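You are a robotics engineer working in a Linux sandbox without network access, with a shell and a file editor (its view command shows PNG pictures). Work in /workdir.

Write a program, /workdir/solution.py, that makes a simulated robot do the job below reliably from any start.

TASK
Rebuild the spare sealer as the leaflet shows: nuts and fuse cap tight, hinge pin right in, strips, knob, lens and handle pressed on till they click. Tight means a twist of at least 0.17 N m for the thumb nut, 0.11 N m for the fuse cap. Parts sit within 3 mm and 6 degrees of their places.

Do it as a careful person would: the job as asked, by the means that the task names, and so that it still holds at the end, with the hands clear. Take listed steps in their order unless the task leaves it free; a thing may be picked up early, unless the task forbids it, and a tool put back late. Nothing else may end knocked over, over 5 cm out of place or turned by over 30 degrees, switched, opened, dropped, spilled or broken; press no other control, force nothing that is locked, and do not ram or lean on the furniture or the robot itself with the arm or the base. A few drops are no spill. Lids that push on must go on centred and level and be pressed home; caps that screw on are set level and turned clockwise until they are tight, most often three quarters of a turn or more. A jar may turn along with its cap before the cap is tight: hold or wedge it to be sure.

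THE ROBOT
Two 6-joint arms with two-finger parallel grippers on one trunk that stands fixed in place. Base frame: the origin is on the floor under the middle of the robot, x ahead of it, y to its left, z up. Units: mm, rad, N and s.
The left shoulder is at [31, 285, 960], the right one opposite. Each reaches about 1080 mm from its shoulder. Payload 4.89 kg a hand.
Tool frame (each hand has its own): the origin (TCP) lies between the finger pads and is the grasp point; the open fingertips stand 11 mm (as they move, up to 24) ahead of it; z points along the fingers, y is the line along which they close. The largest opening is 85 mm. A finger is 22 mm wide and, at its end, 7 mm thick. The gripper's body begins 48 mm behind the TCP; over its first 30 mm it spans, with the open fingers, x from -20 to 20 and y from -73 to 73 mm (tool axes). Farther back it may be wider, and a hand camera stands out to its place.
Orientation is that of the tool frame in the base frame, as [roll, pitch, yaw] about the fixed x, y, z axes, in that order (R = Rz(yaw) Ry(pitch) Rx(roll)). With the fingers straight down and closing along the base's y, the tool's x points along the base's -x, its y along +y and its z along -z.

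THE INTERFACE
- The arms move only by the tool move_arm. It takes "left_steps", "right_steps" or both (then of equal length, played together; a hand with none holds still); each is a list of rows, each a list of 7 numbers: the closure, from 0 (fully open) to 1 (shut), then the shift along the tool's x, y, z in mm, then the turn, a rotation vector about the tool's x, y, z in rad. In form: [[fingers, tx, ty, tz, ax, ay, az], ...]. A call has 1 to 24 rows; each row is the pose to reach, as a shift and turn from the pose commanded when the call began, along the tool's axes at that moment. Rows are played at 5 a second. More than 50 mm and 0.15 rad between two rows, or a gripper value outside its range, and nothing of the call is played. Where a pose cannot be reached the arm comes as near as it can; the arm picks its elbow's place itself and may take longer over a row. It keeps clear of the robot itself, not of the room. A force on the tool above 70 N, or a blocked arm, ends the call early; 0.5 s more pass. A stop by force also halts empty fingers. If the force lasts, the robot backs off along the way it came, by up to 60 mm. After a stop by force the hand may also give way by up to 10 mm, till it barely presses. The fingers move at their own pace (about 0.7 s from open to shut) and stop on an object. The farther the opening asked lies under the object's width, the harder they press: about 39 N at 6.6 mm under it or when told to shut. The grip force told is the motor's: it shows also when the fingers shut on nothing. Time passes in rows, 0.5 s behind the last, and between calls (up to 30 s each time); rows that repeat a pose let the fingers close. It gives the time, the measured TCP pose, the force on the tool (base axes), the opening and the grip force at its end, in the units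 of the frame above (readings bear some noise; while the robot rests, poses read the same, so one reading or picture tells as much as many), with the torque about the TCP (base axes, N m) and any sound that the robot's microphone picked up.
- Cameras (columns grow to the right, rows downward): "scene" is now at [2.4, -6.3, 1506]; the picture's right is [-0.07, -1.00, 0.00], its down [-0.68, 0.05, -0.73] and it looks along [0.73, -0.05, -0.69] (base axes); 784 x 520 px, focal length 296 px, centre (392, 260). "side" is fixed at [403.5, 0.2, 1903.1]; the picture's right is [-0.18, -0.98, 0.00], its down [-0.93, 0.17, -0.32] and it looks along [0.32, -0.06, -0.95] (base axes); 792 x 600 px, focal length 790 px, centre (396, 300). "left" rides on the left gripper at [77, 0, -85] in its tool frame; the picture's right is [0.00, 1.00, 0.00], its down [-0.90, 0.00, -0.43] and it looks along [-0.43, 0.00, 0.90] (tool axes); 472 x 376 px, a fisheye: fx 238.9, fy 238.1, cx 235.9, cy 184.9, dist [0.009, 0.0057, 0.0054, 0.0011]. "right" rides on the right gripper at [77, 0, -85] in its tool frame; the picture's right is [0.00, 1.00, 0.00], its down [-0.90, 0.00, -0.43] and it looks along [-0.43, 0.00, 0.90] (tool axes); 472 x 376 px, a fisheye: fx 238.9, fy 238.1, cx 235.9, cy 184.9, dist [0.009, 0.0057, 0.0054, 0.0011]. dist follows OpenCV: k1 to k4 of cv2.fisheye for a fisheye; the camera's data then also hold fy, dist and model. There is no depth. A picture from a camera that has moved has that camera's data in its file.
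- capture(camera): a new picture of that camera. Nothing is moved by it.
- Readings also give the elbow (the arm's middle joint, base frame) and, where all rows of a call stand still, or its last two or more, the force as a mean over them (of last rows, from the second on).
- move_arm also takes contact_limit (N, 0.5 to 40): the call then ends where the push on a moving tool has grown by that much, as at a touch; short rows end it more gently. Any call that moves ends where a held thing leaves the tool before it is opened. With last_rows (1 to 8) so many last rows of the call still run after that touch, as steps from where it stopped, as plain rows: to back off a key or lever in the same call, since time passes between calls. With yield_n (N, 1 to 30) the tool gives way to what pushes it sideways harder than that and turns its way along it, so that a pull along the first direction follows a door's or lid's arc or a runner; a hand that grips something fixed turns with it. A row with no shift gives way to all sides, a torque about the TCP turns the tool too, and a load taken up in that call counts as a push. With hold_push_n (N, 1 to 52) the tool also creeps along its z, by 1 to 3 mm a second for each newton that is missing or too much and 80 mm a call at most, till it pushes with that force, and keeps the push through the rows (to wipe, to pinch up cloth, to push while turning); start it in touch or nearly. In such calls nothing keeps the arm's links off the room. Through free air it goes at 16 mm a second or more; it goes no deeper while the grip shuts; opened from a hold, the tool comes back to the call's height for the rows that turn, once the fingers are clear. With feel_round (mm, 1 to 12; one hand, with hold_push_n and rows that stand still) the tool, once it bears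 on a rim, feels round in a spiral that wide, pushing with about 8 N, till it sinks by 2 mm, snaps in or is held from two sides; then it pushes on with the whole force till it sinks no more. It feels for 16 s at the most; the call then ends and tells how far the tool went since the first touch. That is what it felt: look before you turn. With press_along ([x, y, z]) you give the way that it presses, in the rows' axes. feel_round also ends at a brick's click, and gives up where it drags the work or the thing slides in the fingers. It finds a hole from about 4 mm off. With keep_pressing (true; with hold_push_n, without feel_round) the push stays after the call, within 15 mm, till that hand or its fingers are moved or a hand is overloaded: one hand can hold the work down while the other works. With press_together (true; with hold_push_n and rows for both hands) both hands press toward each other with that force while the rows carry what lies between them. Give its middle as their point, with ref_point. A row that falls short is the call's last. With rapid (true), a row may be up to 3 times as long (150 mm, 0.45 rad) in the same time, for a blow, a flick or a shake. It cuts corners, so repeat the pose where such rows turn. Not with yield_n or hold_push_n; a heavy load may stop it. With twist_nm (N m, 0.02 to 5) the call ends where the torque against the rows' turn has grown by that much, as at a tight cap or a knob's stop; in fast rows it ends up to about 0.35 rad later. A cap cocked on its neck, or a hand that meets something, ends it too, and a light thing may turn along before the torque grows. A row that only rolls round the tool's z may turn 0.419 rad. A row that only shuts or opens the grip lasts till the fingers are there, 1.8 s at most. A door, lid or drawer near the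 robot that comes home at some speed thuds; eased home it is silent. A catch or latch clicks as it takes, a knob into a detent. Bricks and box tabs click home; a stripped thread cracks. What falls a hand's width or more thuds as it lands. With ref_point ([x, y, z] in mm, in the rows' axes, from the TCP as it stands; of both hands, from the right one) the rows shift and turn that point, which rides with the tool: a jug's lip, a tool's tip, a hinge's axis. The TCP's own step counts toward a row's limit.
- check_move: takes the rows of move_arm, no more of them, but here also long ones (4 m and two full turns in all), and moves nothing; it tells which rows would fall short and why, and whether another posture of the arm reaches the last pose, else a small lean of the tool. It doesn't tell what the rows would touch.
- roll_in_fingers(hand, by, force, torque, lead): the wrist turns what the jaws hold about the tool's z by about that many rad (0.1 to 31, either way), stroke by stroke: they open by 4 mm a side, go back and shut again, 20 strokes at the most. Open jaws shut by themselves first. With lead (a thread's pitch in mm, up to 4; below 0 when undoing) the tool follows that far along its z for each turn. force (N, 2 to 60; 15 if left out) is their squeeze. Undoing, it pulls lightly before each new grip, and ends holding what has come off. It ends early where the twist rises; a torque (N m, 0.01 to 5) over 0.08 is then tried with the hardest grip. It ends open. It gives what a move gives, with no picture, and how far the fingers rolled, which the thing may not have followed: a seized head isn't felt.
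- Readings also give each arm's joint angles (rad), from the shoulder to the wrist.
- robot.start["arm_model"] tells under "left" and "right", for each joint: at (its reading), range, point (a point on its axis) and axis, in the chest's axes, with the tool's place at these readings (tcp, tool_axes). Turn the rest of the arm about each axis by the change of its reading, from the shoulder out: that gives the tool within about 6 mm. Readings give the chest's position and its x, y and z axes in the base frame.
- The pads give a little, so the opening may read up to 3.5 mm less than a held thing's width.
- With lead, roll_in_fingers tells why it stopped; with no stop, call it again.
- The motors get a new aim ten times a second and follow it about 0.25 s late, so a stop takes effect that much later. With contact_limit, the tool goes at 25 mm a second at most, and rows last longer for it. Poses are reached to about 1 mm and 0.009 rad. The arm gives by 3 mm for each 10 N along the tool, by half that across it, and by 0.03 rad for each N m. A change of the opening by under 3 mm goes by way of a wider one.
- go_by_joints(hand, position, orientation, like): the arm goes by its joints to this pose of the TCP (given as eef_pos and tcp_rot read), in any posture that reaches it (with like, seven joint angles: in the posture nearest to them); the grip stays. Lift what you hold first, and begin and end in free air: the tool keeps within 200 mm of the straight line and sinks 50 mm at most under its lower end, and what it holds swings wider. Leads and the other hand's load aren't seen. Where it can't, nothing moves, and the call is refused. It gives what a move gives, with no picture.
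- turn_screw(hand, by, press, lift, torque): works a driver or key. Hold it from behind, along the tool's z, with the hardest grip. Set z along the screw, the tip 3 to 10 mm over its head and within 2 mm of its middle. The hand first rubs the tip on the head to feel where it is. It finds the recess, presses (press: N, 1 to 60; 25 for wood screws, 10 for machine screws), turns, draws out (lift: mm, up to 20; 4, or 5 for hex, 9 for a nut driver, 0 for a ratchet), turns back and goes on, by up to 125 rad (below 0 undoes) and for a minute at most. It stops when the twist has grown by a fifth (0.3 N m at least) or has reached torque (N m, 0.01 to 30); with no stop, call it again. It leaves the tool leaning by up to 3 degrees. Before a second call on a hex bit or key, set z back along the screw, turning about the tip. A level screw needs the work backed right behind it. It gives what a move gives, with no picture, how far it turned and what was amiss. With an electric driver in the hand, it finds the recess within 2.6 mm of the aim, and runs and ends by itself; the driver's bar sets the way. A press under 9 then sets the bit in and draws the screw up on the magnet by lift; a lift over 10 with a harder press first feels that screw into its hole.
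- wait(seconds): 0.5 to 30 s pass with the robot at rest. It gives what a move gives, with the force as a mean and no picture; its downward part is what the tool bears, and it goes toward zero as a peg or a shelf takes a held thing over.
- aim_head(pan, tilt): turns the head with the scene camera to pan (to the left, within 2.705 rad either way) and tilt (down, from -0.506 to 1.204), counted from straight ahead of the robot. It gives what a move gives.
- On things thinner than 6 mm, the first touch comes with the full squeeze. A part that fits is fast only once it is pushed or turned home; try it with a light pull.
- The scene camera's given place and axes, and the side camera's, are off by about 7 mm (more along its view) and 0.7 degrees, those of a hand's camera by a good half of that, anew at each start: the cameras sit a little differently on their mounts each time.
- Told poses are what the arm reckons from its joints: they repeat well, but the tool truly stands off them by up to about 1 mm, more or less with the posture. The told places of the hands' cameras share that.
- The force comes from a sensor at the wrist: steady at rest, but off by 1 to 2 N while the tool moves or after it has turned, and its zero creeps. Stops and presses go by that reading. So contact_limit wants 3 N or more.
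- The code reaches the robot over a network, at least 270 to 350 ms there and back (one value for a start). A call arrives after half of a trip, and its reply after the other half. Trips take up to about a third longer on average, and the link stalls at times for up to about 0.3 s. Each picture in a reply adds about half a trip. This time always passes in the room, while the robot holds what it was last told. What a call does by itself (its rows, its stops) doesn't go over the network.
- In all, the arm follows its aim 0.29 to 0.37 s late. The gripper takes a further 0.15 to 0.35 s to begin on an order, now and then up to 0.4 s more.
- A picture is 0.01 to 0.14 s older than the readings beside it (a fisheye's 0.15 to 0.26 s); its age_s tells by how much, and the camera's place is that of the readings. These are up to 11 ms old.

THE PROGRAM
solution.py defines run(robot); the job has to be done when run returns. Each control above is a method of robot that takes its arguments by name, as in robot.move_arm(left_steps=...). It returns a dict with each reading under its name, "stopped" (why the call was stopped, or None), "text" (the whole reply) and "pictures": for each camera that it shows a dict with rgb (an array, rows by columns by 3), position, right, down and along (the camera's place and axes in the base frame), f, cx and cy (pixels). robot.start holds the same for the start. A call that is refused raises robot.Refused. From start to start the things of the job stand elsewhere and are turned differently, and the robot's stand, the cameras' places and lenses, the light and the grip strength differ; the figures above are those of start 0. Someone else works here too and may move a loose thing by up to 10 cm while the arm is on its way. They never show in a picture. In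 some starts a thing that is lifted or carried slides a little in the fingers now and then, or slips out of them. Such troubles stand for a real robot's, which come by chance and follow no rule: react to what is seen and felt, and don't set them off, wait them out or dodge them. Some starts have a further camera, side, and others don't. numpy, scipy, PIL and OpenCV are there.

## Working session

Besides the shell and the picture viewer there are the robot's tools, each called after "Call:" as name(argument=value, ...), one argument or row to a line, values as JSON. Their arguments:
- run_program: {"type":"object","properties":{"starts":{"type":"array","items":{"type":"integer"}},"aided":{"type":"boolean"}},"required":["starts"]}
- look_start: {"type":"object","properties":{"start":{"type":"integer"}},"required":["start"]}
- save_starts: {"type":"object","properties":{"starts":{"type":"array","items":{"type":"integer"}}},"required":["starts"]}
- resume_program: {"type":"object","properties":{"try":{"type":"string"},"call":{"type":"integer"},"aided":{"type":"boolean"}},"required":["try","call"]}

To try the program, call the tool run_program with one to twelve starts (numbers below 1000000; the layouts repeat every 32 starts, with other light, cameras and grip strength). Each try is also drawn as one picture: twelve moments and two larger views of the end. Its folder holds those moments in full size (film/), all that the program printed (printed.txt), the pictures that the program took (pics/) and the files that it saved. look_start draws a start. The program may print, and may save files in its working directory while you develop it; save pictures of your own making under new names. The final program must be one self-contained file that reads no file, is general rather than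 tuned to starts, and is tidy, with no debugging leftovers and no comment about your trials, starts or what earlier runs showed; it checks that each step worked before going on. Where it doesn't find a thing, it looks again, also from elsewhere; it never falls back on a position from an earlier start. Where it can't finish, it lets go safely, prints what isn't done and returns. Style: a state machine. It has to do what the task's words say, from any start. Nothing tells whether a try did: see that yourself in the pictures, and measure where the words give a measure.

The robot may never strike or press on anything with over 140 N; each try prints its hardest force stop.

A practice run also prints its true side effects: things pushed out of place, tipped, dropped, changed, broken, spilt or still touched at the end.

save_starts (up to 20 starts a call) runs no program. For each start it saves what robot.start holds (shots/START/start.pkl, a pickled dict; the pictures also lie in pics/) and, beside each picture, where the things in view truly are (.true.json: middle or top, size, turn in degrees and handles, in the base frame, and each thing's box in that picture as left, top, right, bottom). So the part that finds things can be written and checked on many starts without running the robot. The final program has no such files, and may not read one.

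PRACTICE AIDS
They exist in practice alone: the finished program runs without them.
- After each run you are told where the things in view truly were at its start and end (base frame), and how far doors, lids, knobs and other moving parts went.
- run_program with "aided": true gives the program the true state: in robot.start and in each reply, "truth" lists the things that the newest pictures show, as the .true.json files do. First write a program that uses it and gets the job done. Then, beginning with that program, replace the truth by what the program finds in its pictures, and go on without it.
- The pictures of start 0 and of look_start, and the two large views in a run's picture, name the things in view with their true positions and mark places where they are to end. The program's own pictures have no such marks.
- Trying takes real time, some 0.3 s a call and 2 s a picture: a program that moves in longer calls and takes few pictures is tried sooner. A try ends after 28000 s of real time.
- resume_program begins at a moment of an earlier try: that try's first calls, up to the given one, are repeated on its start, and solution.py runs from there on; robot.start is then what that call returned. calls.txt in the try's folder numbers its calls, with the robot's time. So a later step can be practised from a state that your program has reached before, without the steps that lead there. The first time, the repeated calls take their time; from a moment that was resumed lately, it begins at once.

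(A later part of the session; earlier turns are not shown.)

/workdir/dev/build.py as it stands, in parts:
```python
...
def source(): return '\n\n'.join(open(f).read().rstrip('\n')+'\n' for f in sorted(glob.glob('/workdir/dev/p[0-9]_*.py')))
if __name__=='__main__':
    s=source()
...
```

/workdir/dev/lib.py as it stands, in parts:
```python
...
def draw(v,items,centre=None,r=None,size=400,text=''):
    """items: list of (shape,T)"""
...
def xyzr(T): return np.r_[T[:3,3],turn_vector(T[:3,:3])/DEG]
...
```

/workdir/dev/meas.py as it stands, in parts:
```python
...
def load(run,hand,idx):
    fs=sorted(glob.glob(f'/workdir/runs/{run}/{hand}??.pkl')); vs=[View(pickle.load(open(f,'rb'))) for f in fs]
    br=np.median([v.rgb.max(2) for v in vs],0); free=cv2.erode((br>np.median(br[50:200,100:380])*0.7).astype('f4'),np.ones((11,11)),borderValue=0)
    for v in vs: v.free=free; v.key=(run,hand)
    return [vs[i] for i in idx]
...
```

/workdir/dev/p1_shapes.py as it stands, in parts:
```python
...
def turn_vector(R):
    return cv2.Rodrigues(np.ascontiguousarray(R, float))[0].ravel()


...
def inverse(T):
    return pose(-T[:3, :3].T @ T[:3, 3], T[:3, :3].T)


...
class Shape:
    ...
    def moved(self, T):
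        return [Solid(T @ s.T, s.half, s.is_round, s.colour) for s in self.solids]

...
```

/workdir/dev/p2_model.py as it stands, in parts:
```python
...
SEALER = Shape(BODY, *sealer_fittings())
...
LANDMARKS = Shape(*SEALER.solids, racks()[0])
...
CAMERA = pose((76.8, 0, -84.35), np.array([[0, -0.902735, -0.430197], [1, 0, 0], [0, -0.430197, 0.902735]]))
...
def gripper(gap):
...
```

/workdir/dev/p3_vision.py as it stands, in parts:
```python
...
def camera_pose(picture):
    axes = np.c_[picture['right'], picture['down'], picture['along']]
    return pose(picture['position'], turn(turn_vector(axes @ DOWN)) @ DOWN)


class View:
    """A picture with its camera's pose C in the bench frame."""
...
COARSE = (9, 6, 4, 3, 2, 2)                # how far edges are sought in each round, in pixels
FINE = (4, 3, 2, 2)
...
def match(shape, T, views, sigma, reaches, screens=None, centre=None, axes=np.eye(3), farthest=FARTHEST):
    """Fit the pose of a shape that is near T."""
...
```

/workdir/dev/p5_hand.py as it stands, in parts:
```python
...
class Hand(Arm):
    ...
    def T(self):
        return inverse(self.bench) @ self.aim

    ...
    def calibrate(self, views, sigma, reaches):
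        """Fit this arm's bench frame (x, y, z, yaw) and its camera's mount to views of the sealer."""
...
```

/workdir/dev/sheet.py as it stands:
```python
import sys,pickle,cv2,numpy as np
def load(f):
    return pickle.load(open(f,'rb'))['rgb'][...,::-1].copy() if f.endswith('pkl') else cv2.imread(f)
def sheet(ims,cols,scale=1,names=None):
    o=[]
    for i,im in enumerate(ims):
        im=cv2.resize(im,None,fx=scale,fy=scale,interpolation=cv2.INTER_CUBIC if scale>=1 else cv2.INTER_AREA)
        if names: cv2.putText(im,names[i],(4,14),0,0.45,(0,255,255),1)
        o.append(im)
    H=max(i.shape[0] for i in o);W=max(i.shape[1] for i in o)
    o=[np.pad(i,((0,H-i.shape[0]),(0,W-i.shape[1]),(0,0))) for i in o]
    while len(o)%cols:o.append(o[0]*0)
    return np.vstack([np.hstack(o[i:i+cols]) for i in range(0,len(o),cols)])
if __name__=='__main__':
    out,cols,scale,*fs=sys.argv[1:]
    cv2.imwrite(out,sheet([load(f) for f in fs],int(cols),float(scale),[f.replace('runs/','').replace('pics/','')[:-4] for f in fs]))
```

Call:
run_program(
  starts=[5,7,9,11,12,21,22,24,25,26],
  aided=true,
)

```text
start 5: the program ran to its end; ended at 87 s after 51 calls; force stops 0; side effects: none; picture: runs/009_start5/film.png
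truly, at the start (base frame, mm): ceramic bush middle [649.0, -578.0, 747.0], turned -149.0 degrees; ceramic bush middle [962.0, -262.0, 747.0], turned 172.0 degrees; insulating bar middle [746.0, -114.0, 762.0], turned -90.0 degrees; heating element middle [703.0, -190.0, 761.0], turned -94.0 degrees; glass cloth cover middle [985.0, 75.0, 749.0], turned 166.0 degrees; timer module middle [721.0, 50.0, 757.0], turned -82.0 degrees; cartridge fuse middle [738.0, -523.0, 759.0], turned 9.0 degrees; rubber buffer middle [784.0, -231.0, 761.0], turned -39.0 degrees; spare sealer arm middle [650.0, -211.0, 776.0], turned -90.0 degrees; hinge pin middle [679.0, -540.0, 757.0], turned -90.0 degrees; thumb nut middle [783.0, -444.0, 746.0], turned -94.0 degrees; thumb nut middle [871.0, -506.0, 746.0], turned 67.0 degrees; clamp strip middle [706.0, 110.0, 753.0], turned -4.0 degrees; clamp strip middle [879.0, 247.0, 753.0], turned 10.0 degrees; timer knob middle [768.0, -577.0, 749.0], turned -57.0 degrees; fuse cap middle [853.0, -442.0, 754.0], turned -137.0 degrees
truly, at the end (base frame, mm): ceramic bush middle [649.0, -578.0, 747.0], turned -149.0 degrees; ceramic bush middle [962.0, -262.0, 747.0], turned 172.0 degrees; insulating bar middle [746.0, -114.0, 762.0], turned -90.0 degrees; heating element middle [703.0, -190.0, 761.0], turned -94.0 degrees; glass cloth cover middle [985.0, 75.0, 749.0], turned 166.0 degrees; timer module middle [721.0, 50.0, 757.0], turned -82.0 degrees; cartridge fuse middle [738.0, -523.0, 759.0], turned 9.0 degrees; rubber buffer middle [784.0, -231.0, 761.0], turned -39.0 degrees; spare sealer arm middle [650.0, -211.0, 776.0], turned -90.0 degrees; hinge pin middle [679.0, -540.0, 757.0], turned -90.0 degrees; thumb nut middle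 [783.0, -444.0, 746.0], turned -94.0 degrees; thumb nut middle [871.0, -506.0, 746.0], turned 67.0 degrees; clamp strip middle [706.0, 110.0, 753.0], turned -4.0 degrees; clamp strip middle [879.0, 247.0, 753.0], turned 10.0 degrees; timer knob middle [768.0, -577.0, 749.0], turned -57.0 degrees; fuse cap middle [853.0, -442.0, 754.0], turned -137.0 degrees

start 7: the program ran to its end; ended at 87 s after 50 calls; force stops 0; side effects: none; picture: runs/009_start7/film.png
truly, at the start (base frame, mm): ceramic bush middle [778.0, -210.0, 747.0], turned -156.0 degrees; ceramic bush middle [900.0, -145.0, 747.0], turned -56.0 degrees; insulating bar middle [749.0, 64.0, 758.0], turned 100.0 degrees; heating element middle [702.0, 190.0, 761.0], turned -90.0 degrees; glass cloth cover middle [842.0, 459.0, 749.0], turned -7.0 degrees; timer module middle [624.0, 488.0, 757.0], turned -52.0 degrees; cartridge fuse middle [600.0, -72.0, 759.0], turned -50.0 degrees; rubber buffer middle [631.0, -255.0, 761.0], turned 114.0 degrees; spare sealer arm middle [650.0, 188.0, 776.0], turned -90.0 degrees; hinge pin middle [664.0, -217.0, 746.0], turned -104.0 degrees; thumb nut middle [811.0, -60.0, 746.0], turned -16.0 degrees; thumb nut middle [778.0, -161.0, 746.0], turned -86.0 degrees; clamp strip middle [834.0, 555.0, 753.0], turned -21.0 degrees; clamp strip middle [928.0, 626.0, 753.0], turned 170.0 degrees; timer knob middle [838.0, -326.0, 749.0], turned 43.0 degrees; fuse cap middle [934.0, -228.0, 754.0], turned 147.0 degrees
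truly, at the end (base frame, mm): ceramic bush middle [778.0, -210.0, 747.0], turned -156.0 degrees; ceramic bush middle [900.0, -145.0, 747.0], turned -56.0 degrees; insulating bar middle [749.0, 64.0, 758.0], turned 100.0 degrees; heating element middle [702.0, 190.0, 761.0], turned -90.0 degrees; glass cloth cover middle [842.0, 459.0, 749.0], turned -7.0 degrees; timer module middle [624.0, 488.0, 757.0], turned -52.0 degrees; cartridge fuse middle [600.0, -72.0, 759.0], turned -50.0 degrees; rubber buffer middle [631.0, -255.0, 761.0], turned 114.0 degrees; spare sealer arm middle [650.0, 188.0, 776.0], turned -90.0 degrees; hinge pin middle [664.0, -217.0, 746.0], turned -104.0 degrees; thumb nut middle [811.0, -60.0, 746.0], turned -16.0 degrees; thumb nut middle [778.0, -161.0, 746.0], turned -86.0 degrees; clamp strip middle [834.0, 555.0, 753.0], turned -21.0 degrees; clamp strip middle [928.0, 626.0, 753.0], turned 170.0 degrees; timer knob middle [838.0, -326.0, 749.0], turned 43.0 degrees; fuse cap middle [934.0, -228.0, 754.0], turned 147.0 degrees

start 9: the program ran to its end; ended at 95 s after 50 calls; force stops 0; side effects: none; picture: runs/009_start9/film.png
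truly, at the start (base frame, mm): ceramic bush middle [832.0, -510.0, 747.0], turned -95.0 degrees; ceramic bush middle [754.0, -632.0, 747.0], turned -76.0 degrees; insulating bar middle [696.0, -391.0, 747.0], turned -132.0 degrees; heating element middle [645.0, -372.0, 761.0], turned -134.0 degrees; glass cloth cover middle [897.0, -255.0, 749.0], turned -53.0 degrees; timer module middle [959.0, -411.0, 757.0], turned 95.0 degrees; cartridge fuse middle [453.0, -577.0, 759.0], turned -60.0 degrees; rubber buffer middle [405.0, -494.0, 761.0], turned -139.0 degrees; spare sealer arm middle [593.0, -326.0, 776.0], turned -135.0 degrees; hinge pin middle [482.0, -646.0, 746.0], turned 128.0 degrees; thumb nut middle [593.0, -627.0, 746.0], turned 84.0 degrees; thumb nut middle [577.0, -700.0, 746.0], turned -122.0 degrees; clamp strip middle [976.0, -224.0, 753.0], turned -49.0 degrees; clamp strip middle [1046.0, -177.0, 753.0], turned 133.0 degrees; timer knob middle [400.0, -657.0, 749.0], turned -90.0 degrees; fuse cap middle [539.0, -745.0, 754.0], turned -4.0 degrees
truly, at the end (base frame, mm): ceramic bush middle [832.0, -510.0, 747.0], turned -95.0 degrees; ceramic bush middle [754.0, -632.0, 747.0], turned -76.0 degrees; insulating bar middle [696.0, -391.0, 747.0], turned -132.0 degrees; heating element middle [645.0, -372.0, 761.0], turned -134.0 degrees; glass cloth cover middle [897.0, -255.0, 749.0], turned -53.0 degrees; timer module middle [959.0, -411.0, 757.0], turned 95.0 degrees; cartridge fuse middle [453.0, -577.0, 759.0], turned -60.0 degrees; rubber buffer middle [405.0, -494.0, 761.0], turned -139.0 degrees; spare sealer arm middle [593.0, -326.0, 776.0], turned -135.0 degrees; hinge pin middle [482.0, -646.0, 746.0], turned 128.0 degrees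; thumb nut middle [593.0, -627.0, 746.0], turned 84.0 degrees; thumb nut middle [577.0, -700.0, 746.0], turned -122.0 degrees; clamp strip middle [976.0, -224.0, 753.0], turned -49.0 degrees; clamp strip middle [1046.0, -177.0, 753.0], turned 133.0 degrees; timer knob middle [400.0, -657.0, 749.0], turned -90.0 degrees; fuse cap middle [539.0, -745.0, 754.0], turned -4.0 degrees

start 11: the program ran to its end; ended at 119 s after 65 calls; force stops 0; side effects: none; picture: runs/009_start11/film.png
truly, at the start (base frame, mm): ceramic bush middle [945.0, 122.0, 747.0], turned -17.0 degrees; ceramic bush middle [849.0, 240.0, 747.0], turned 119.0 degrees; insulating bar middle [504.0, 544.0, 753.0], turned 134.0 degrees; heating element middle [610.0, 383.0, 761.0], turned -45.0 degrees; glass cloth cover middle [516.0, 677.0, 749.0], turned 40.0 degrees; timer module middle [479.0, 875.0, 757.0], turned -110.0 degrees; cartridge fuse middle [903.0, 237.0, 759.0], turned 66.0 degrees; rubber buffer middle [796.0, 270.0, 761.0], turned -111.0 degrees; spare sealer arm middle [574.0, 345.0, 776.0], turned -45.0 degrees; hinge pin middle [773.0, 118.0, 746.0], turned 137.0 degrees; thumb nut middle [892.0, 302.0, 746.0], turned -151.0 degrees; thumb nut middle [947.0, 285.0, 746.0], turned -117.0 degrees; clamp strip middle [476.0, 732.0, 753.0], turned 47.0 degrees; clamp strip middle [395.0, 769.0, 753.0], turned -134.0 degrees; timer knob middle [953.0, 229.0, 749.0], turned 145.0 degrees; fuse cap middle [1013.0, 238.0, 754.0], turned 130.0 degrees
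truly, at the end (base frame, mm): ceramic bush middle [945.0, 122.0, 747.0], turned -17.0 degrees; ceramic bush middle [849.0, 240.0, 747.0], turned 119.0 degrees; insulating bar middle [504.0, 544.0, 753.0], turned 134.0 degrees; heating element middle [610.0, 383.0, 761.0], turned -45.0 degrees; glass cloth cover middle [516.0, 677.0, 749.0], turned 40.0 degrees; timer module middle [479.0, 875.0, 757.0], turned -110.0 degrees; cartridge fuse middle [903.0, 237.0, 759.0], turned 66.0 degrees; rubber buffer middle [796.0, 270.0, 761.0], turned -111.0 degrees; spare sealer arm middle [574.0, 345.0, 776.0], turned -45.0 degrees; hinge pin middle [773.0, 118.0, 746.0], turned 137.0 degrees; thumb nut middle [892.0, 302.0, 746.0], turned -151.0 degrees; thumb nut middle [947.0, 285.0, 746.0], turned -117.0 degrees; clamp strip middle [476.0, 732.0, 753.0], turned 47.0 degrees; clamp strip middle [395.0, 769.0, 753.0], turned -134.0 degrees; timer knob middle [953.0, 229.0, 749.0], turned 145.0 degrees; fuse cap middle [1013.0, 238.0, 754.0], turned 130.0 degrees

start 12: the program ran to its end; ended at 88 s after 50 calls; force stops 0; side effects: none; picture: runs/009_start12/film.png
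truly, at the start (base frame, mm): ceramic bush middle [859.0, -376.0, 747.0], turned 51.0 degrees; ceramic bush middle [900.0, -260.0, 747.0], turned 55.0 degrees; insulating bar middle [826.0, 202.0, 747.0], turned -175.0 degrees; heating element middle [722.0, -14.0, 761.0], turned -90.0 degrees; glass cloth cover middle [816.0, 244.0, 749.0], turned 7.0 degrees; timer module middle [654.0, 254.0, 757.0], turned -9.0 degrees; cartridge fuse middle [734.0, -237.0, 759.0], turned -55.0 degrees; rubber buffer middle [627.0, -306.0, 761.0], turned -5.0 degrees; spare sealer arm middle [650.0, -12.0, 776.0], turned -90.0 degrees; hinge pin middle [699.0, -434.0, 746.0], turned -178.0 degrees; thumb nut middle [833.0, -262.0, 746.0], turned 32.0 degrees; thumb nut middle [943.0, -377.0, 746.0], turned 69.0 degrees; clamp strip middle [912.0, 331.0, 753.0], turned 3.0 degrees; clamp strip middle [918.0, 412.0, 753.0], turned 13.0 degrees; timer knob middle [789.0, -350.0, 749.0], turned -81.0 degrees; fuse cap middle [725.0, -332.0, 754.0], turned 139.0 degrees
truly, at the end (base frame, mm): ceramic bush middle [859.0, -376.0, 747.0], turned 51.0 degrees; ceramic bush middle [900.0, -260.0, 747.0], turned 55.0 degrees; insulating bar middle [826.0, 202.0, 747.0], turned -175.0 degrees; heating element middle [722.0, -14.0, 761.0], turned -90.0 degrees; glass cloth cover middle [816.0, 244.0, 749.0], turned 7.0 degrees; timer module middle [654.0, 254.0, 757.0], turned -9.0 degrees; cartridge fuse middle [734.0, -237.0, 759.0], turned -55.0 degrees; rubber buffer middle [627.0, -306.0, 761.0], turned -5.0 degrees; spare sealer arm middle [650.0, -12.0, 776.0], turned -90.0 degrees; hinge pin middle [699.0, -434.0, 746.0], turned -178.0 degrees; thumb nut middle [833.0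, -262.0, 746.0], turned 32.0 degrees; thumb nut middle [943.0, -377.0, 746.0], turned 69.0 degrees; clamp strip middle [912.0, 331.0, 753.0], turned 3.0 degrees; clamp strip middle [918.0, 412.0, 753.0], turned 13.0 degrees; timer knob middle [789.0, -350.0, 749.0], turned -81.0 degrees; fuse cap middle [725.0, -332.0, 754.0], turned 139.0 degrees

start 21: the program ran to its end; ended at 91 s after 50 calls; force stops 0; side effects: none; picture: runs/009_start21/film.png
truly, at the start (base frame, mm): ceramic bush middle [626.0, -293.0, 747.0], turned 89.0 degrees; ceramic bush middle [790.0, -216.0, 747.0], turned -180.0 degrees; insulating bar middle [948.0, -22.0, 747.0], turned 88.0 degrees; heating element middle [707.0, 7.0, 761.0], turned -89.0 degrees; glass cloth cover middle [794.0, 254.0, 749.0], turned -8.0 degrees; timer module middle [642.0, 233.0, 757.0], turned 37.0 degrees; cartridge fuse middle [742.0, -299.0, 759.0], turned -177.0 degrees; rubber buffer middle [891.0, -324.0, 761.0], turned 0.0 degrees; spare sealer arm middle [650.0, -11.0, 776.0], turned -90.0 degrees; hinge pin middle [679.0, -340.0, 757.0], turned -90.0 degrees; thumb nut middle [741.0, -242.0, 746.0], turned 156.0 degrees; thumb nut middle [838.0, -274.0, 746.0], turned -101.0 degrees; clamp strip middle [901.0, 334.0, 753.0], turned 7.0 degrees; clamp strip middle [898.0, 422.0, 753.0], turned 142.0 degrees; timer knob middle [634.0, -387.0, 749.0], turned 17.0 degrees; fuse cap middle [845.0, -348.0, 754.0], turned 84.0 degrees
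truly, at the end (base frame, mm): ceramic bush middle [626.0, -293.0, 747.0], turned 89.0 degrees; ceramic bush middle [790.0, -216.0, 747.0], turned -180.0 degrees; insulating bar middle [948.0, -22.0, 747.0], turned 88.0 degrees; heating element middle [707.0, 7.0, 761.0], turned -89.0 degrees; glass cloth cover middle [794.0, 254.0, 749.0], turned -8.0 degrees; timer module middle [642.0, 233.0, 757.0], turned 37.0 degrees; cartridge fuse middle [742.0, -299.0, 759.0], turned -177.0 degrees; rubber buffer middle [891.0, -324.0, 761.0], turned 0.0 degrees; spare sealer arm middle [650.0, -11.0, 776.0], turned -90.0 degrees; hinge pin middle [679.0, -340.0, 757.0], turned -90.0 degrees; thumb nut middle [741.0, -242.0, 746.0], turned 156.0 degrees; thumb nut middle [838.0, -274.0, 746.0], turned -101.0 degrees; clamp strip middle [901.0, 334.0, 753.0], turned 7.0 degrees; clamp strip middle [898.0, 422.0, 753.0], turned 142.0 degrees; timer knob middle [634.0, -387.0, 749.0], turned 17.0 degrees; fuse cap middle [845.0, -348.0, 754.0], turned 84.0 degrees

start 22: the program ran to its end; ended at 89 s after 50 calls; force stops 0; side effects: none; picture: runs/009_start22/film.png
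truly, at the start (base frame, mm): ceramic bush middle [811.0, -276.0, 747.0], turned -52.0 degrees; ceramic bush middle [742.0, -86.0, 747.0], turned -25.0 degrees; insulating bar middle [740.0, 190.0, 765.0], turned -90.0 degrees; heating element middle [702.0, 209.0, 761.0], turned -88.0 degrees; glass cloth cover middle [839.0, 458.0, 749.0], turned 2.0 degrees; timer module middle [767.0, 381.0, 757.0], turned -76.0 degrees; cartridge fuse middle [675.0, -66.0, 759.0], turned -90.0 degrees; rubber buffer middle [702.0, -268.0, 761.0], turned -107.0 degrees; spare sealer arm middle [650.0, 188.0, 776.0], turned -90.0 degrees; hinge pin middle [671.0, -112.0, 749.0], turned -75.0 degrees; thumb nut middle [888.0, -99.0, 746.0], turned 63.0 degrees; thumb nut middle [832.0, -72.0, 746.0], turned 75.0 degrees; clamp strip middle [841.0, 525.0, 753.0], turned 3.0 degrees; clamp strip middle [947.0, 608.0, 753.0], turned 155.0 degrees; timer knob middle [777.0, -180.0, 749.0], turned -60.0 degrees; fuse cap middle [817.0, -127.0, 754.0], turned -48.0 degrees
truly, at the end (base frame, mm): ceramic bush middle [811.0, -276.0, 747.0], turned -52.0 degrees; ceramic bush middle [742.0, -86.0, 747.0], turned -25.0 degrees; insulating bar middle [740.0, 190.0, 765.0], turned -90.0 degrees; heating element middle [702.0, 209.0, 761.0], turned -88.0 degrees; glass cloth cover middle [839.0, 458.0, 749.0], turned 2.0 degrees; timer module middle [767.0, 381.0, 757.0], turned -76.0 degrees; cartridge fuse middle [675.0, -66.0, 759.0], turned -90.0 degrees; rubber buffer middle [702.0, -268.0, 761.0], turned -107.0 degrees; spare sealer arm middle [650.0, 188.0, 776.0], turned -90.0 degrees; hinge pin middle [671.0, -112.0, 749.0], turned -75.0 degrees; thumb nut middle [888.0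, -99.0, 746.0], turned 63.0 degrees; thumb nut middle [832.0, -72.0, 746.0], turned 75.0 degrees; clamp strip middle [841.0, 525.0, 753.0], turned 3.0 degrees; clamp strip middle [947.0, 608.0, 753.0], turned 155.0 degrees; timer knob middle [777.0, -180.0, 749.0], turned -60.0 degrees; fuse cap middle [817.0, -127.0, 754.0], turned -48.0 degrees

start 24: the program ran to its end; ended at 87 s after 50 calls; force stops 0; side effects: none; picture: runs/009_start24/film.png
truly, at the start (base frame, mm): ceramic bush middle [714.0, -285.0, 747.0], turned 86.0 degrees; ceramic bush middle [953.0, -286.0, 747.0], turned 27.0 degrees; insulating bar middle [770.0, -45.0, 747.0], turned -91.0 degrees; heating element middle [697.0, -12.0, 757.0], turned -83.0 degrees; glass cloth cover middle [859.0, 240.0, 749.0], turned 7.0 degrees; timer module middle [659.0, 287.0, 757.0], turned 100.0 degrees; cartridge fuse middle [753.0, -280.0, 759.0], turned -178.0 degrees; rubber buffer middle [882.0, -341.0, 761.0], turned 123.0 degrees; spare sealer arm middle [819.0, -433.0, 766.0], turned 179.0 degrees; hinge pin middle [632.0, -347.0, 746.0], turned -50.0 degrees; thumb nut middle [812.0, -254.0, 746.0], turned 35.0 degrees; thumb nut middle [760.0, -332.0, 746.0], turned 158.0 degrees; clamp strip middle [870.0, 353.0, 753.0], turned -2.0 degrees; clamp strip middle [742.0, 465.0, 753.0], turned -8.0 degrees; timer knob middle [713.0, -383.0, 749.0], turned 35.0 degrees; fuse cap middle [865.0, -275.0, 754.0], turned -90.0 degrees
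truly, at the end (base frame, mm): ceramic bush middle [714.0, -285.0, 747.0], turned 86.0 degrees; ceramic bush middle [953.0, -286.0, 747.0], turned 27.0 degrees; insulating bar middle [770.0, -45.0, 747.0], turned -91.0 degrees; heating element middle [697.0, -12.0, 757.0], turned -83.0 degrees; glass cloth cover middle [859.0, 240.0, 749.0], turned 7.0 degrees; timer module middle [659.0, 287.0, 757.0], turned 100.0 degrees; cartridge fuse middle [753.0, -280.0, 759.0], turned -178.0 degrees; rubber buffer middle [882.0, -341.0, 761.0], turned 123.0 degrees; spare sealer arm middle [819.0, -433.0, 766.0], turned 179.0 degrees; hinge pin middle [632.0, -347.0, 746.0], turned -50.0 degrees; thumb nut middle [812.0, -254.0, 746.0], turned 35.0 degrees; thumb nut middle [760.0, -332.0, 746.0], turned 158.0 degrees; clamp strip middle [870.0, 353.0, 753.0], turned -2.0 degrees; clamp strip middle [742.0, 465.0, 753.0], turned -8.0 degrees; timer knob middle [713.0, -383.0, 749.0], turned 35.0 degrees; fuse cap middle [865.0, -275.0, 754.0], turned -90.0 degrees

start 25: the program ran to its end; ended at 103 s after 66 calls; force stops 0; side effects: none; picture: runs/009_start25/film.png
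truly, at the start (base frame, mm): ceramic bush middle [922.0, -436.0, 747.0], turned 149.0 degrees; ceramic bush middle [967.0, -202.0, 747.0], turned -20.0 degrees; insulating bar middle [864.0, 144.0, 748.0], turned 4.0 degrees; heating element middle [702.0, -160.0, 761.0], turned -90.0 degrees; glass cloth cover middle [903.0, 112.0, 749.0], turned -169.0 degrees; timer module middle [724.0, 224.0, 757.0], turned 132.0 degrees; cartridge fuse middle [749.0, -476.0, 759.0], turned -164.0 degrees; rubber buffer middle [964.0, -108.0, 761.0], turned -51.0 degrees; spare sealer arm middle [650.0, -162.0, 776.0], turned -90.0 degrees; hinge pin middle [687.0, -565.0, 746.0], turned -180.0 degrees; thumb nut middle [802.0, -450.0, 746.0], turned -84.0 degrees; thumb nut middle [869.0, -397.0, 746.0], turned 77.0 degrees; clamp strip middle [953.0, 222.0, 753.0], turned 14.0 degrees; clamp strip middle [812.0, 301.0, 753.0], turned -9.0 degrees; timer knob middle [860.0, -632.0, 749.0], turned 135.0 degrees; fuse cap middle [896.0, -552.0, 754.0], turned -53.0 degrees
truly, at the end (base frame, mm): ceramic bush middle [922.0, -436.0, 747.0], turned 149.0 degrees; ceramic bush middle [967.0, -202.0, 747.0], turned -20.0 degrees; insulating bar middle [864.0, 144.0, 748.0], turned 4.0 degrees; heating element middle [702.0, -160.0, 761.0], turned -90.0 degrees; glass cloth cover middle [903.0, 112.0, 749.0], turned -169.0 degrees; timer module middle [724.0, 224.0, 757.0], turned 132.0 degrees; cartridge fuse middle [749.0, -476.0, 759.0], turned -164.0 degrees; rubber buffer middle [964.0, -108.0, 761.0], turned -51.0 degrees; spare sealer arm middle [650.0, -162.0, 776.0], turned -90.0 degrees; hinge pin middle [687.0, -565.0, 746.0], turned -180.0 degrees; thumb nut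 middle [802.0, -450.0, 746.0], turned -84.0 degrees; thumb nut middle [869.0, -397.0, 746.0], turned 77.0 degrees; clamp strip middle [953.0, 222.0, 753.0], turned 14.0 degrees; clamp strip middle [812.0, 301.0, 753.0], turned -9.0 degrees; timer knob middle [860.0, -632.0, 749.0], turned 135.0 degrees; fuse cap middle [896.0, -552.0, 754.0], turned -53.0 degrees

start 26: the program ran to its end; ended at 89 s after 50 calls; force stops 0; side effects: none; picture: runs/009_start26/film.png
truly, at the start (base frame, mm): ceramic bush middle [609.0, -24.0, 747.0], turned -125.0 degrees; ceramic bush middle [918.0, -222.0, 747.0], turned -157.0 degrees; insulating bar middle [979.0, -76.0, 747.0], turned 97.0 degrees; heating element middle [679.0, -7.0, 749.0], turned -89.0 degrees; glass cloth cover middle [827.0, 259.0, 749.0], turned 174.0 degrees; timer module middle [653.0, 272.0, 757.0], turned 17.0 degrees; cartridge fuse middle [614.0, -220.0, 759.0], turned -60.0 degrees; rubber buffer middle [941.0, -347.0, 761.0], turned 169.0 degrees; spare sealer arm middle [778.0, -69.0, 766.0], turned -88.0 degrees; hinge pin middle [734.0, -312.0, 746.0], turned -80.0 degrees; thumb nut middle [979.0, -251.0, 746.0], turned -41.0 degrees; thumb nut middle [859.0, -370.0, 746.0], turned -34.0 degrees; clamp strip middle [856.0, 323.0, 753.0], turned 0.0 degrees; clamp strip middle [918.0, 428.0, 753.0], turned 152.0 degrees; timer knob middle [694.0, -387.0, 749.0], turned 19.0 degrees; fuse cap middle [903.0, -478.0, 754.0], turned -112.0 degrees
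truly, at the end (base frame, mm): ceramic bush middle [609.0, -24.0, 747.0], turned -125.0 degrees; ceramic bush middle [918.0, -222.0, 747.0], turned -157.0 degrees; insulating bar middle [979.0, -76.0, 747.0], turned 97.0 degrees; heating element middle [679.0, -7.0, 749.0], turned -89.0 degrees; glass cloth cover middle [827.0, 259.0, 749.0], turned 174.0 degrees; timer module middle [653.0, 272.0, 757.0], turned 17.0 degrees; cartridge fuse middle [614.0, -220.0, 759.0], turned -60.0 degrees; rubber buffer middle [941.0, -347.0, 761.0], turned 169.0 degrees; spare sealer arm middle [778.0, -69.0, 766.0], turned -88.0 degrees; hinge pin middle [734.0, -312.0, 746.0], turned -80.0 degrees; thumb nut middle [979.0, -251.0, 746.0], turned -41.0 degrees; thumb nut middle [859.0, -370.0, 746.0], turned -34.0 degrees; clamp strip middle [856.0, 323.0, 753.0], turned 0.0 degrees; clamp strip middle [918.0, 428.0, 753.0], turned 152.0 degrees; timer knob middle [694.0, -387.0, 749.0], turned 19.0 degrees; fuse cap middle [903.0, -478.0, 754.0], turned -112.0 degrees
```

```bash
cd /workdir && tail -15 runs/009_start25/log.txt | cut -c1-100; tail -15 runs/009_start11/log.txt | cut -c1-60; grep -h -v -E '^(right|left|cpu|\[|\()' runs/009*/log.txt | head
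cat > /tmp/t3.py <<'E'
import sys; sys.path.insert(0,'/workdir/dev')
from lib import *
d=pickle.load(open('/workdir/runs/008_start0/survey.pkl','rb'))
cv2.imwrite('/workdir/v/a.png',sheet([p['rgb'][...,::-1].copy() for p in d['data'] if p['rep']==0 and p['hand']=='right'],4,0.8))
E
python3 /tmp/t3.py
```

```text
(0, 0, 0) [-0.34 -0.23 -0.16  0.11 -0.01 -0.04] [0.02 0.44 0.07] 85.3
(0, 0, 0) [-0.34 -0.23 -0.16  0.11 -0.01 -0.04] [0.02 0.44 0.07] 86.4
(0.5, 0, 0) [ 0.18 -0.51 -0.17  0.11 -0.01 -0.04] [0.52 0.14 0.17] 87.5
(0, 0.5, 0) [ 0.53 -0.18  0.02  0.11 -0.01 -0.04] [ 0.42 -0.36  0.07] 88.6
(2, 0, 0) [ 0.08 -0.64  0.51  0.11 -0.01 -0.04] [ 0.62  0.15 -0.53] 89.7
(0, 2, 0) [ 0.56 -0.84 -0.02  0.11 -0.01 -0.04] [ 1.01 -0.05  0.07] 90.8
(-5, 0, 0) [ 0.25 -0.43  0.36  0.11 -0.01 -0.04] [ 0.51 -0.07 -0.33] 91.9
(0, 0, 5) [ 0.37 -0.47  0.48  0.11 -0.01 -0.04] [ 0.61 -0.17 -0.43] 93.0
(0, 0, 20) [ 0.18 -0.35  0.45  0.11 -0.01 -0.04] [ 0.41 -0.07 -0.43] 94.3
(0, 0, -20) [ 0.34 -0.29 -0.33  0.11 -0.01 -0.04] [ 0.41 -0.07  0.37] 95.6
(0, 0, 20) [ 0.04 -0.33  0.02  0.11 -0.01 -0.04] [ 0.31  0.13 -0.03] 96.9
(0, 0, -20) [ 0.39 -0.38 -0.32  0.11 -0.01 -0.04] [ 0.51 -0.07  0.37] 98.2
(-60, 0, 0) [-0.12 -0.42  0.18  0.11  0.05 -0.03] [ 0.31  0.27 -0.23] 99.8
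(60, 0, 0) [ 0.44 -0.55  0.39  0.11 -0.01 -0.04] [ 0.71 -0.17 -0.33] 101.5
(0, 0, 0) [ 0.48 -0.53  0.19  0.11 -0.01 -0.04] [ 0.71 -0.17 -0.13] 102.6
(0, 0, 0) [-0.02  0.24 -0.28  0.07  0.06 -0.09] [-0.24  0.08
(0, 0, 0) [-0.02  0.24 -0.28  0.07  0.06 -0.09] [-0.24  0.08
(0.5, 0, 0) [ 0.28  0.63 -0.16  0.07  0.06 -0.09] [-0.59 -0.
(0, 0.5, 0) [-0.26  0.81  0.    0.03  0.06  0.02] [-0.83  0.
(2, 0, 0) [ 0.03  0.64  0.19  0.07  0.12 -0.08] [-0.64 -0.15
(0, 2, 0) [-0.2   0.2   0.09  0.03  0.06  0.02] [-0.22  0.14
(-5, 0, 0) [-0.28  0.47  0.08  0.07  0.06 -0.09] [-0.5   0.2
(0, 0, 5) [-0.25  0.49 -0.33 -0.03 -0.    0.02] [-0.5   0.3 
(0, 0, 20) [-0.13  0.59 -0.08  0.07  0.06 -0.09] [-0.6   0.1
(0, 0, -20) [ 0.04  0.72 -0.33  0.03  0.06  0.02] [-0.7  -0.
(0, 0, 20) [-0.07  0.81 -0.36  0.07  0.06 -0.09] [-0.8   0.1
(0, 0, -20) [ 0.2   0.64 -0.5   0.03  0.06  0.02] [-0.6  -0.
(-60, 0, 0) [-0.05  0.87 -0.45  0.07  0.01 -0.09] [-0.86  0.
(60, 0, 0) [-0.22  0.19 -0.34 -0.05  0.06 -0.09] [-0.2   0.3
(0, 0, 0) [-0.15  0.4  -0.3   0.07  0.06 -0.09] [-0.4   0.2 
```

View /workdir/v/a.png

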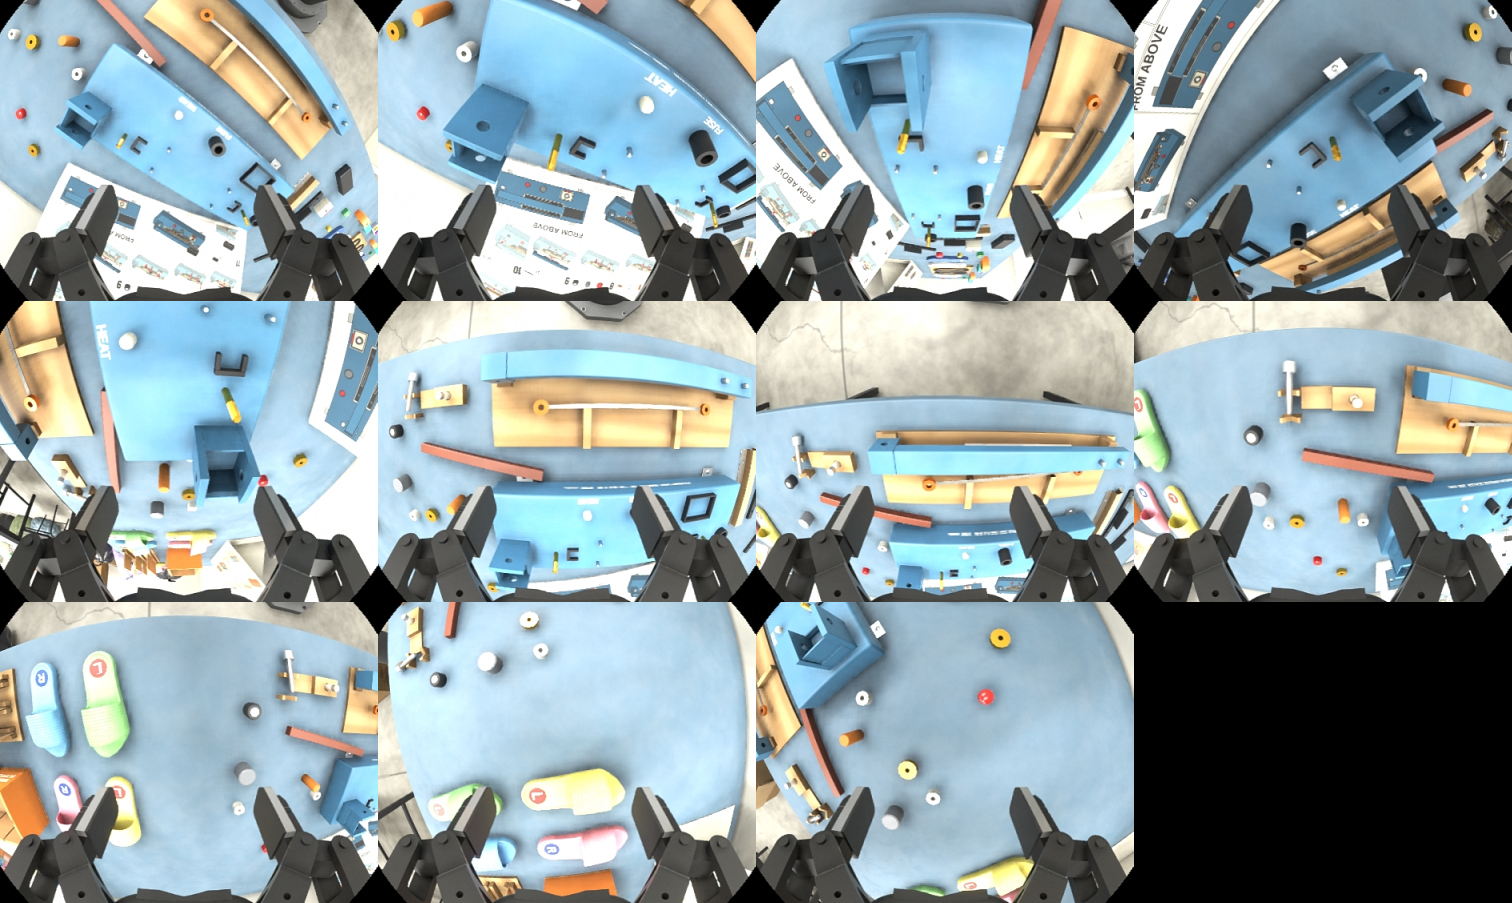

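```bash
cd /workdir && cat > /tmp/t4.py <<'E'
import sys; sys.path.insert(0,'/workdir/dev')
from lib import *
class R: 
    start=pickle.load(open('/workdir/shots/0/start.pkl','rb'))
def load(run):
    d=pickle.load(open(run+'/survey.pkl','rb')); out={}
    for n in('right','left'):
        h=Hand(R,n,d['S'])
        def mk(p): return View(p,inverse(h.bench)@camera_pose(p)@h.mount,Shape(*gripper(85).moved(inverse(CAMERA@h.mount))[:14]))
        ps=[p for p in d['data'] if p['hand']==n]
        vs=[mk(p) for p in ps if p['i']<5 and p['rep']==0]
        t=time.time()
        m=match(LANDMARKS,np.eye(4),vs[:1],(12,12,0,0,0,.04),(12,9,6,4,3))
        h.bench=h.bench@m.T
        s=h.calibrate(vs,(8,8,3,.02),COARSE)
        out[n]=(h,s,[(p,mk(p)) for p in ps],time.time()-t)
    return d,out
if __name__=='__main__':
  for run in sorted(glob.glob('/workdir/runs/00[89]_*')):
    d,out=load(run)
    for n,(h,s,pv,t) in out.items():
        print(run[-7:],n[0],xyzr(h.bench)[[0,1,2,5]],xyzr(h.mount),round(s,2),round(t,1))
        r=[]
        for p,v in pv:
            if p['i']<5:
                m=match(SEALER,np.eye(4),[v],(0,0,0,.01,.01,.01),FINE,centre=v.C[:3,3],farthest=300)
                r.append(np.round(turn_vector(m.T[:3,:3])*1000).astype(int).tolist())
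        print('      ',str(r).replace(',',''))
E
python3 /tmp/t4.py
```

```text
_start0 r [ 863.34 -110.15  740.47   -0.16] [ 1.63 -1.13 10.3  -0.13  0.27  0.05] 0.63 0.8
       [[1 1 0] [0 0 0] [0 0 -1] [0 0 -1] [0 0 -1] [-1 -2 -2] [-1 -2 -2]]
_start0 l [ 862.29 -110.79  739.72   -0.07] [1.55 3.78 0.22 0.16 0.14 0.32] 0.55 0.8
       [[0 1 -1] [1 0 0] [-1 0 0] [-1 0 0] [0 0 0] [0 -1 1] [0 -1 1]]
start11 r [723.83 498.55 740.57  45.08] [-0.97 -0.74  9.88 -0.17  0.29 -0.19] 0.67 0.8
       [[0 0 0] [-1 0 1] [-1 -1 1] [-1 -1 1] [0 0 -2] [3 -1 -1] [3 -1 -1]]
start11 l [723.58 497.03 740.24  45.02] [ 0.58 -1.49  0.05  0.15 -0.26  0.03] 0.6 0.7
       [[0 0 1] [0 1 0] [-1 -1 0] [-1 -1 0] [0 -1 0] [1 -3 4] [1 -3 4]]
start12 r [863.45  -9.52 740.15   0.04] [ 0.71  0.36  3.86 -0.    0.28  0.14] 0.63 0.7
       [[0 0 0] [0 -1 0] [0 0 0] [0 1 -1] [0 1 -1] [2 -2 -2] [2 -2 -1]]
start12 l [863.3  -10.42 740.3    0.11] [ 1.09  3.03 -0.53  0.14 -0.3  -0.36] 0.62 0.8
       [[0 1 0] [0 0 0] [0 -1 0] [0 -1 0] [0 0 -1] [-1 -2 3] [0 -2 3]]
start21 r [863.75 -11.31 739.88   0.02] [ 0.26 -0.35 -5.51  0.21  0.08  0.14] 0.63 0.8
       [[0 0 -1] [0 1 0] [1 -1 1] [1 -2 1] [0 -1 0] [-1 -2 -2] [-1 -2 -2]]
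start21 l [862.89  -9.96 740.39  -0.09] [-0.19 -1.8  -5.14  0.13  0.06  0.24] 0.62 0.7
       [[0 1 -1] [1 -1 -1] [1 -1 -1] [1 -1 -1] [0 0 0] [-1 -3 5] [-1 -3 5]]
start22 r [864.1  190.02 740.82  -0.14] [ 2.    1.75 -2.03  0.08  0.07  0.49] 0.64 0.8
       [[1 -1 -1] [0 -1 1] [-1 2 -1] [-1 1 -1] [0 -1 1] [0 0 -1] [1 0 -1]]
start22 l [863.17 189.26 740.99  -0.07] [-2.11 -1.78 -2.35  0.26 -0.08 -0.45] 0.61 0.8
       [[0 0 0] [0 0 0] [0 -1 -1] [0 -1 -1] [1 1 0] [-1 -4 5] [-1 -4 6]]
start24 r [862.06 -10.58 740.12   0.06] [-0.98  2.2   1.63  0.21  0.15 -0.14] 0.62 0.8
       [[0 0 0] [0 -1 1] [1 0 0] [0 0 1] [0 -1 0] [0 -2 -3] [0 -3 -4]]
start24 l [863.24 -10.06 740.62   0.  ] [-1.1   4.04  2.69  0.01  0.21  0.11] 0.66 0.8
       [[1 1 -1] [0 0 0] [-1 -2 -1] [-1 -1 -1] [0 0 -1] [0 -3 3] [0 -3 4]]
start25 r [ 863.77 -159.93  739.29    0.01] [ 0.86  1.17  6.15  0.08 -0.11 -0.03] 0.62 0.8
       [[0 1 0] [0 0 0] [0 0 -1] [0 0 -1] [0 0 0] [-1 -2 -2] [-1 -2 -2]]
start25 l [ 862.43 -160.7   739.06   -0.25] [-1.47  2.7   9.35  0.19  0.04  0.16] 0.59 0.8
       [[0 0 0] [0 0 0] [0 1 0] [0 1 0] [0 0 0] [-1 0 -1] [1 0 -1]]
start26 r [863.09  -9.46 740.42  -0.12] [-1.73  1.14  4.43  0.24 -0.16  0.28] 0.59 0.8
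       [[0 0 0] [0 -1 0] [0 0 0] [0 0 0] [0 -1 0] [0 -2 -2] [0 -2 -2]]
start26 l [862.78 -10.39 740.81  -0.13] [ 1.48 -2.33  4.16  0.02  0.23 -0.65] 0.63 0.8
       [[-1 0 0] [1 1 0] [-2 -1 -1] [-2 -1 -1] [0 0 0] [1 -4 4] [0 -4 4]]
_start5 r [ 864.38 -210.16  741.31    0.05] [1.28 1.23 6.6  0.09 0.28 0.29] 0.63 0.8
       [[0 0 1] [0 -2 1] [-1 1 -1] [0 1 -1] [0 -1 1] [0 -2 -3] [0 -2 -3]]
_start5 l [ 862.53 -209.41  741.37    0.2 ] [ 1.04 -1.1  -8.93  0.05  0.22 -0.14] 0.61 0.8
       [[0 1 0] [1 0 0] [0 0 0] [-1 -1 0] [0 -1 0] [0 0 0] [0 -1 0]]
_start7 r [864.18 188.13 741.32  -0.08] [-1.49  2.09  0.41  0.02  0.17  0.16] 0.59 0.8
       [[1 1 -2] [0 -1 1] [0 1 -1] [1 0 -1] [-1 -1 0] [0 0 0] [0 0 -1]]
_start7 l [862.91 189.34 740.67   0.16] [ 0.19  0.33 -3.79 -0.01 -0.09 -0.24] 0.55 0.8
       [[-1 1 0] [0 1 0] [0 -1 0] [0 -1 0] [0 0 0] [1 -2 3] [0 -2 3]]
_start9 r [ 745.16 -476.97  740.23  -45.01] [ 1.12  2.95  0.33 -0.26  0.31  0.41] 0.61 0.8
       [[1 1 0] [0 0 0] [0 0 -1] [0 0 0] [0 0 0] [1 -1 -2] [1 -2 -2]]
_start9 l [ 744.85 -476.11  740.01  -45.12] [ 1.14 -1.73  5.09 -0.38 -0.3  -0.01] 0.62 0.8
       [[1 0 -1] [0 0 0] [0 0 -1] [1 0 -2] [0 0 0] [0 0 1] [0 0 1]]
```

```bash
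cd /workdir && cp /tmp/t4.py dev/sv.py && cat > /tmp/t5.py <<'E'
import sys; sys.path.insert(0,'/workdir/dev')
from sv import *
d,out=load('/workdir/runs/009_start21')
ims=[]
for n,(h,s,pv,t) in out.items():
    for p,v in pv:
        if p['i'] in(1,2,4) and p['rep']==0: ims.append(draw(v,[(SEALER,np.eye(4))],(236,170),150,520))
cv2.imwrite('/workdir/v/a.png',sheet(ims,3))
E
python3 /tmp/t5.py
```

```text
(no output)
```

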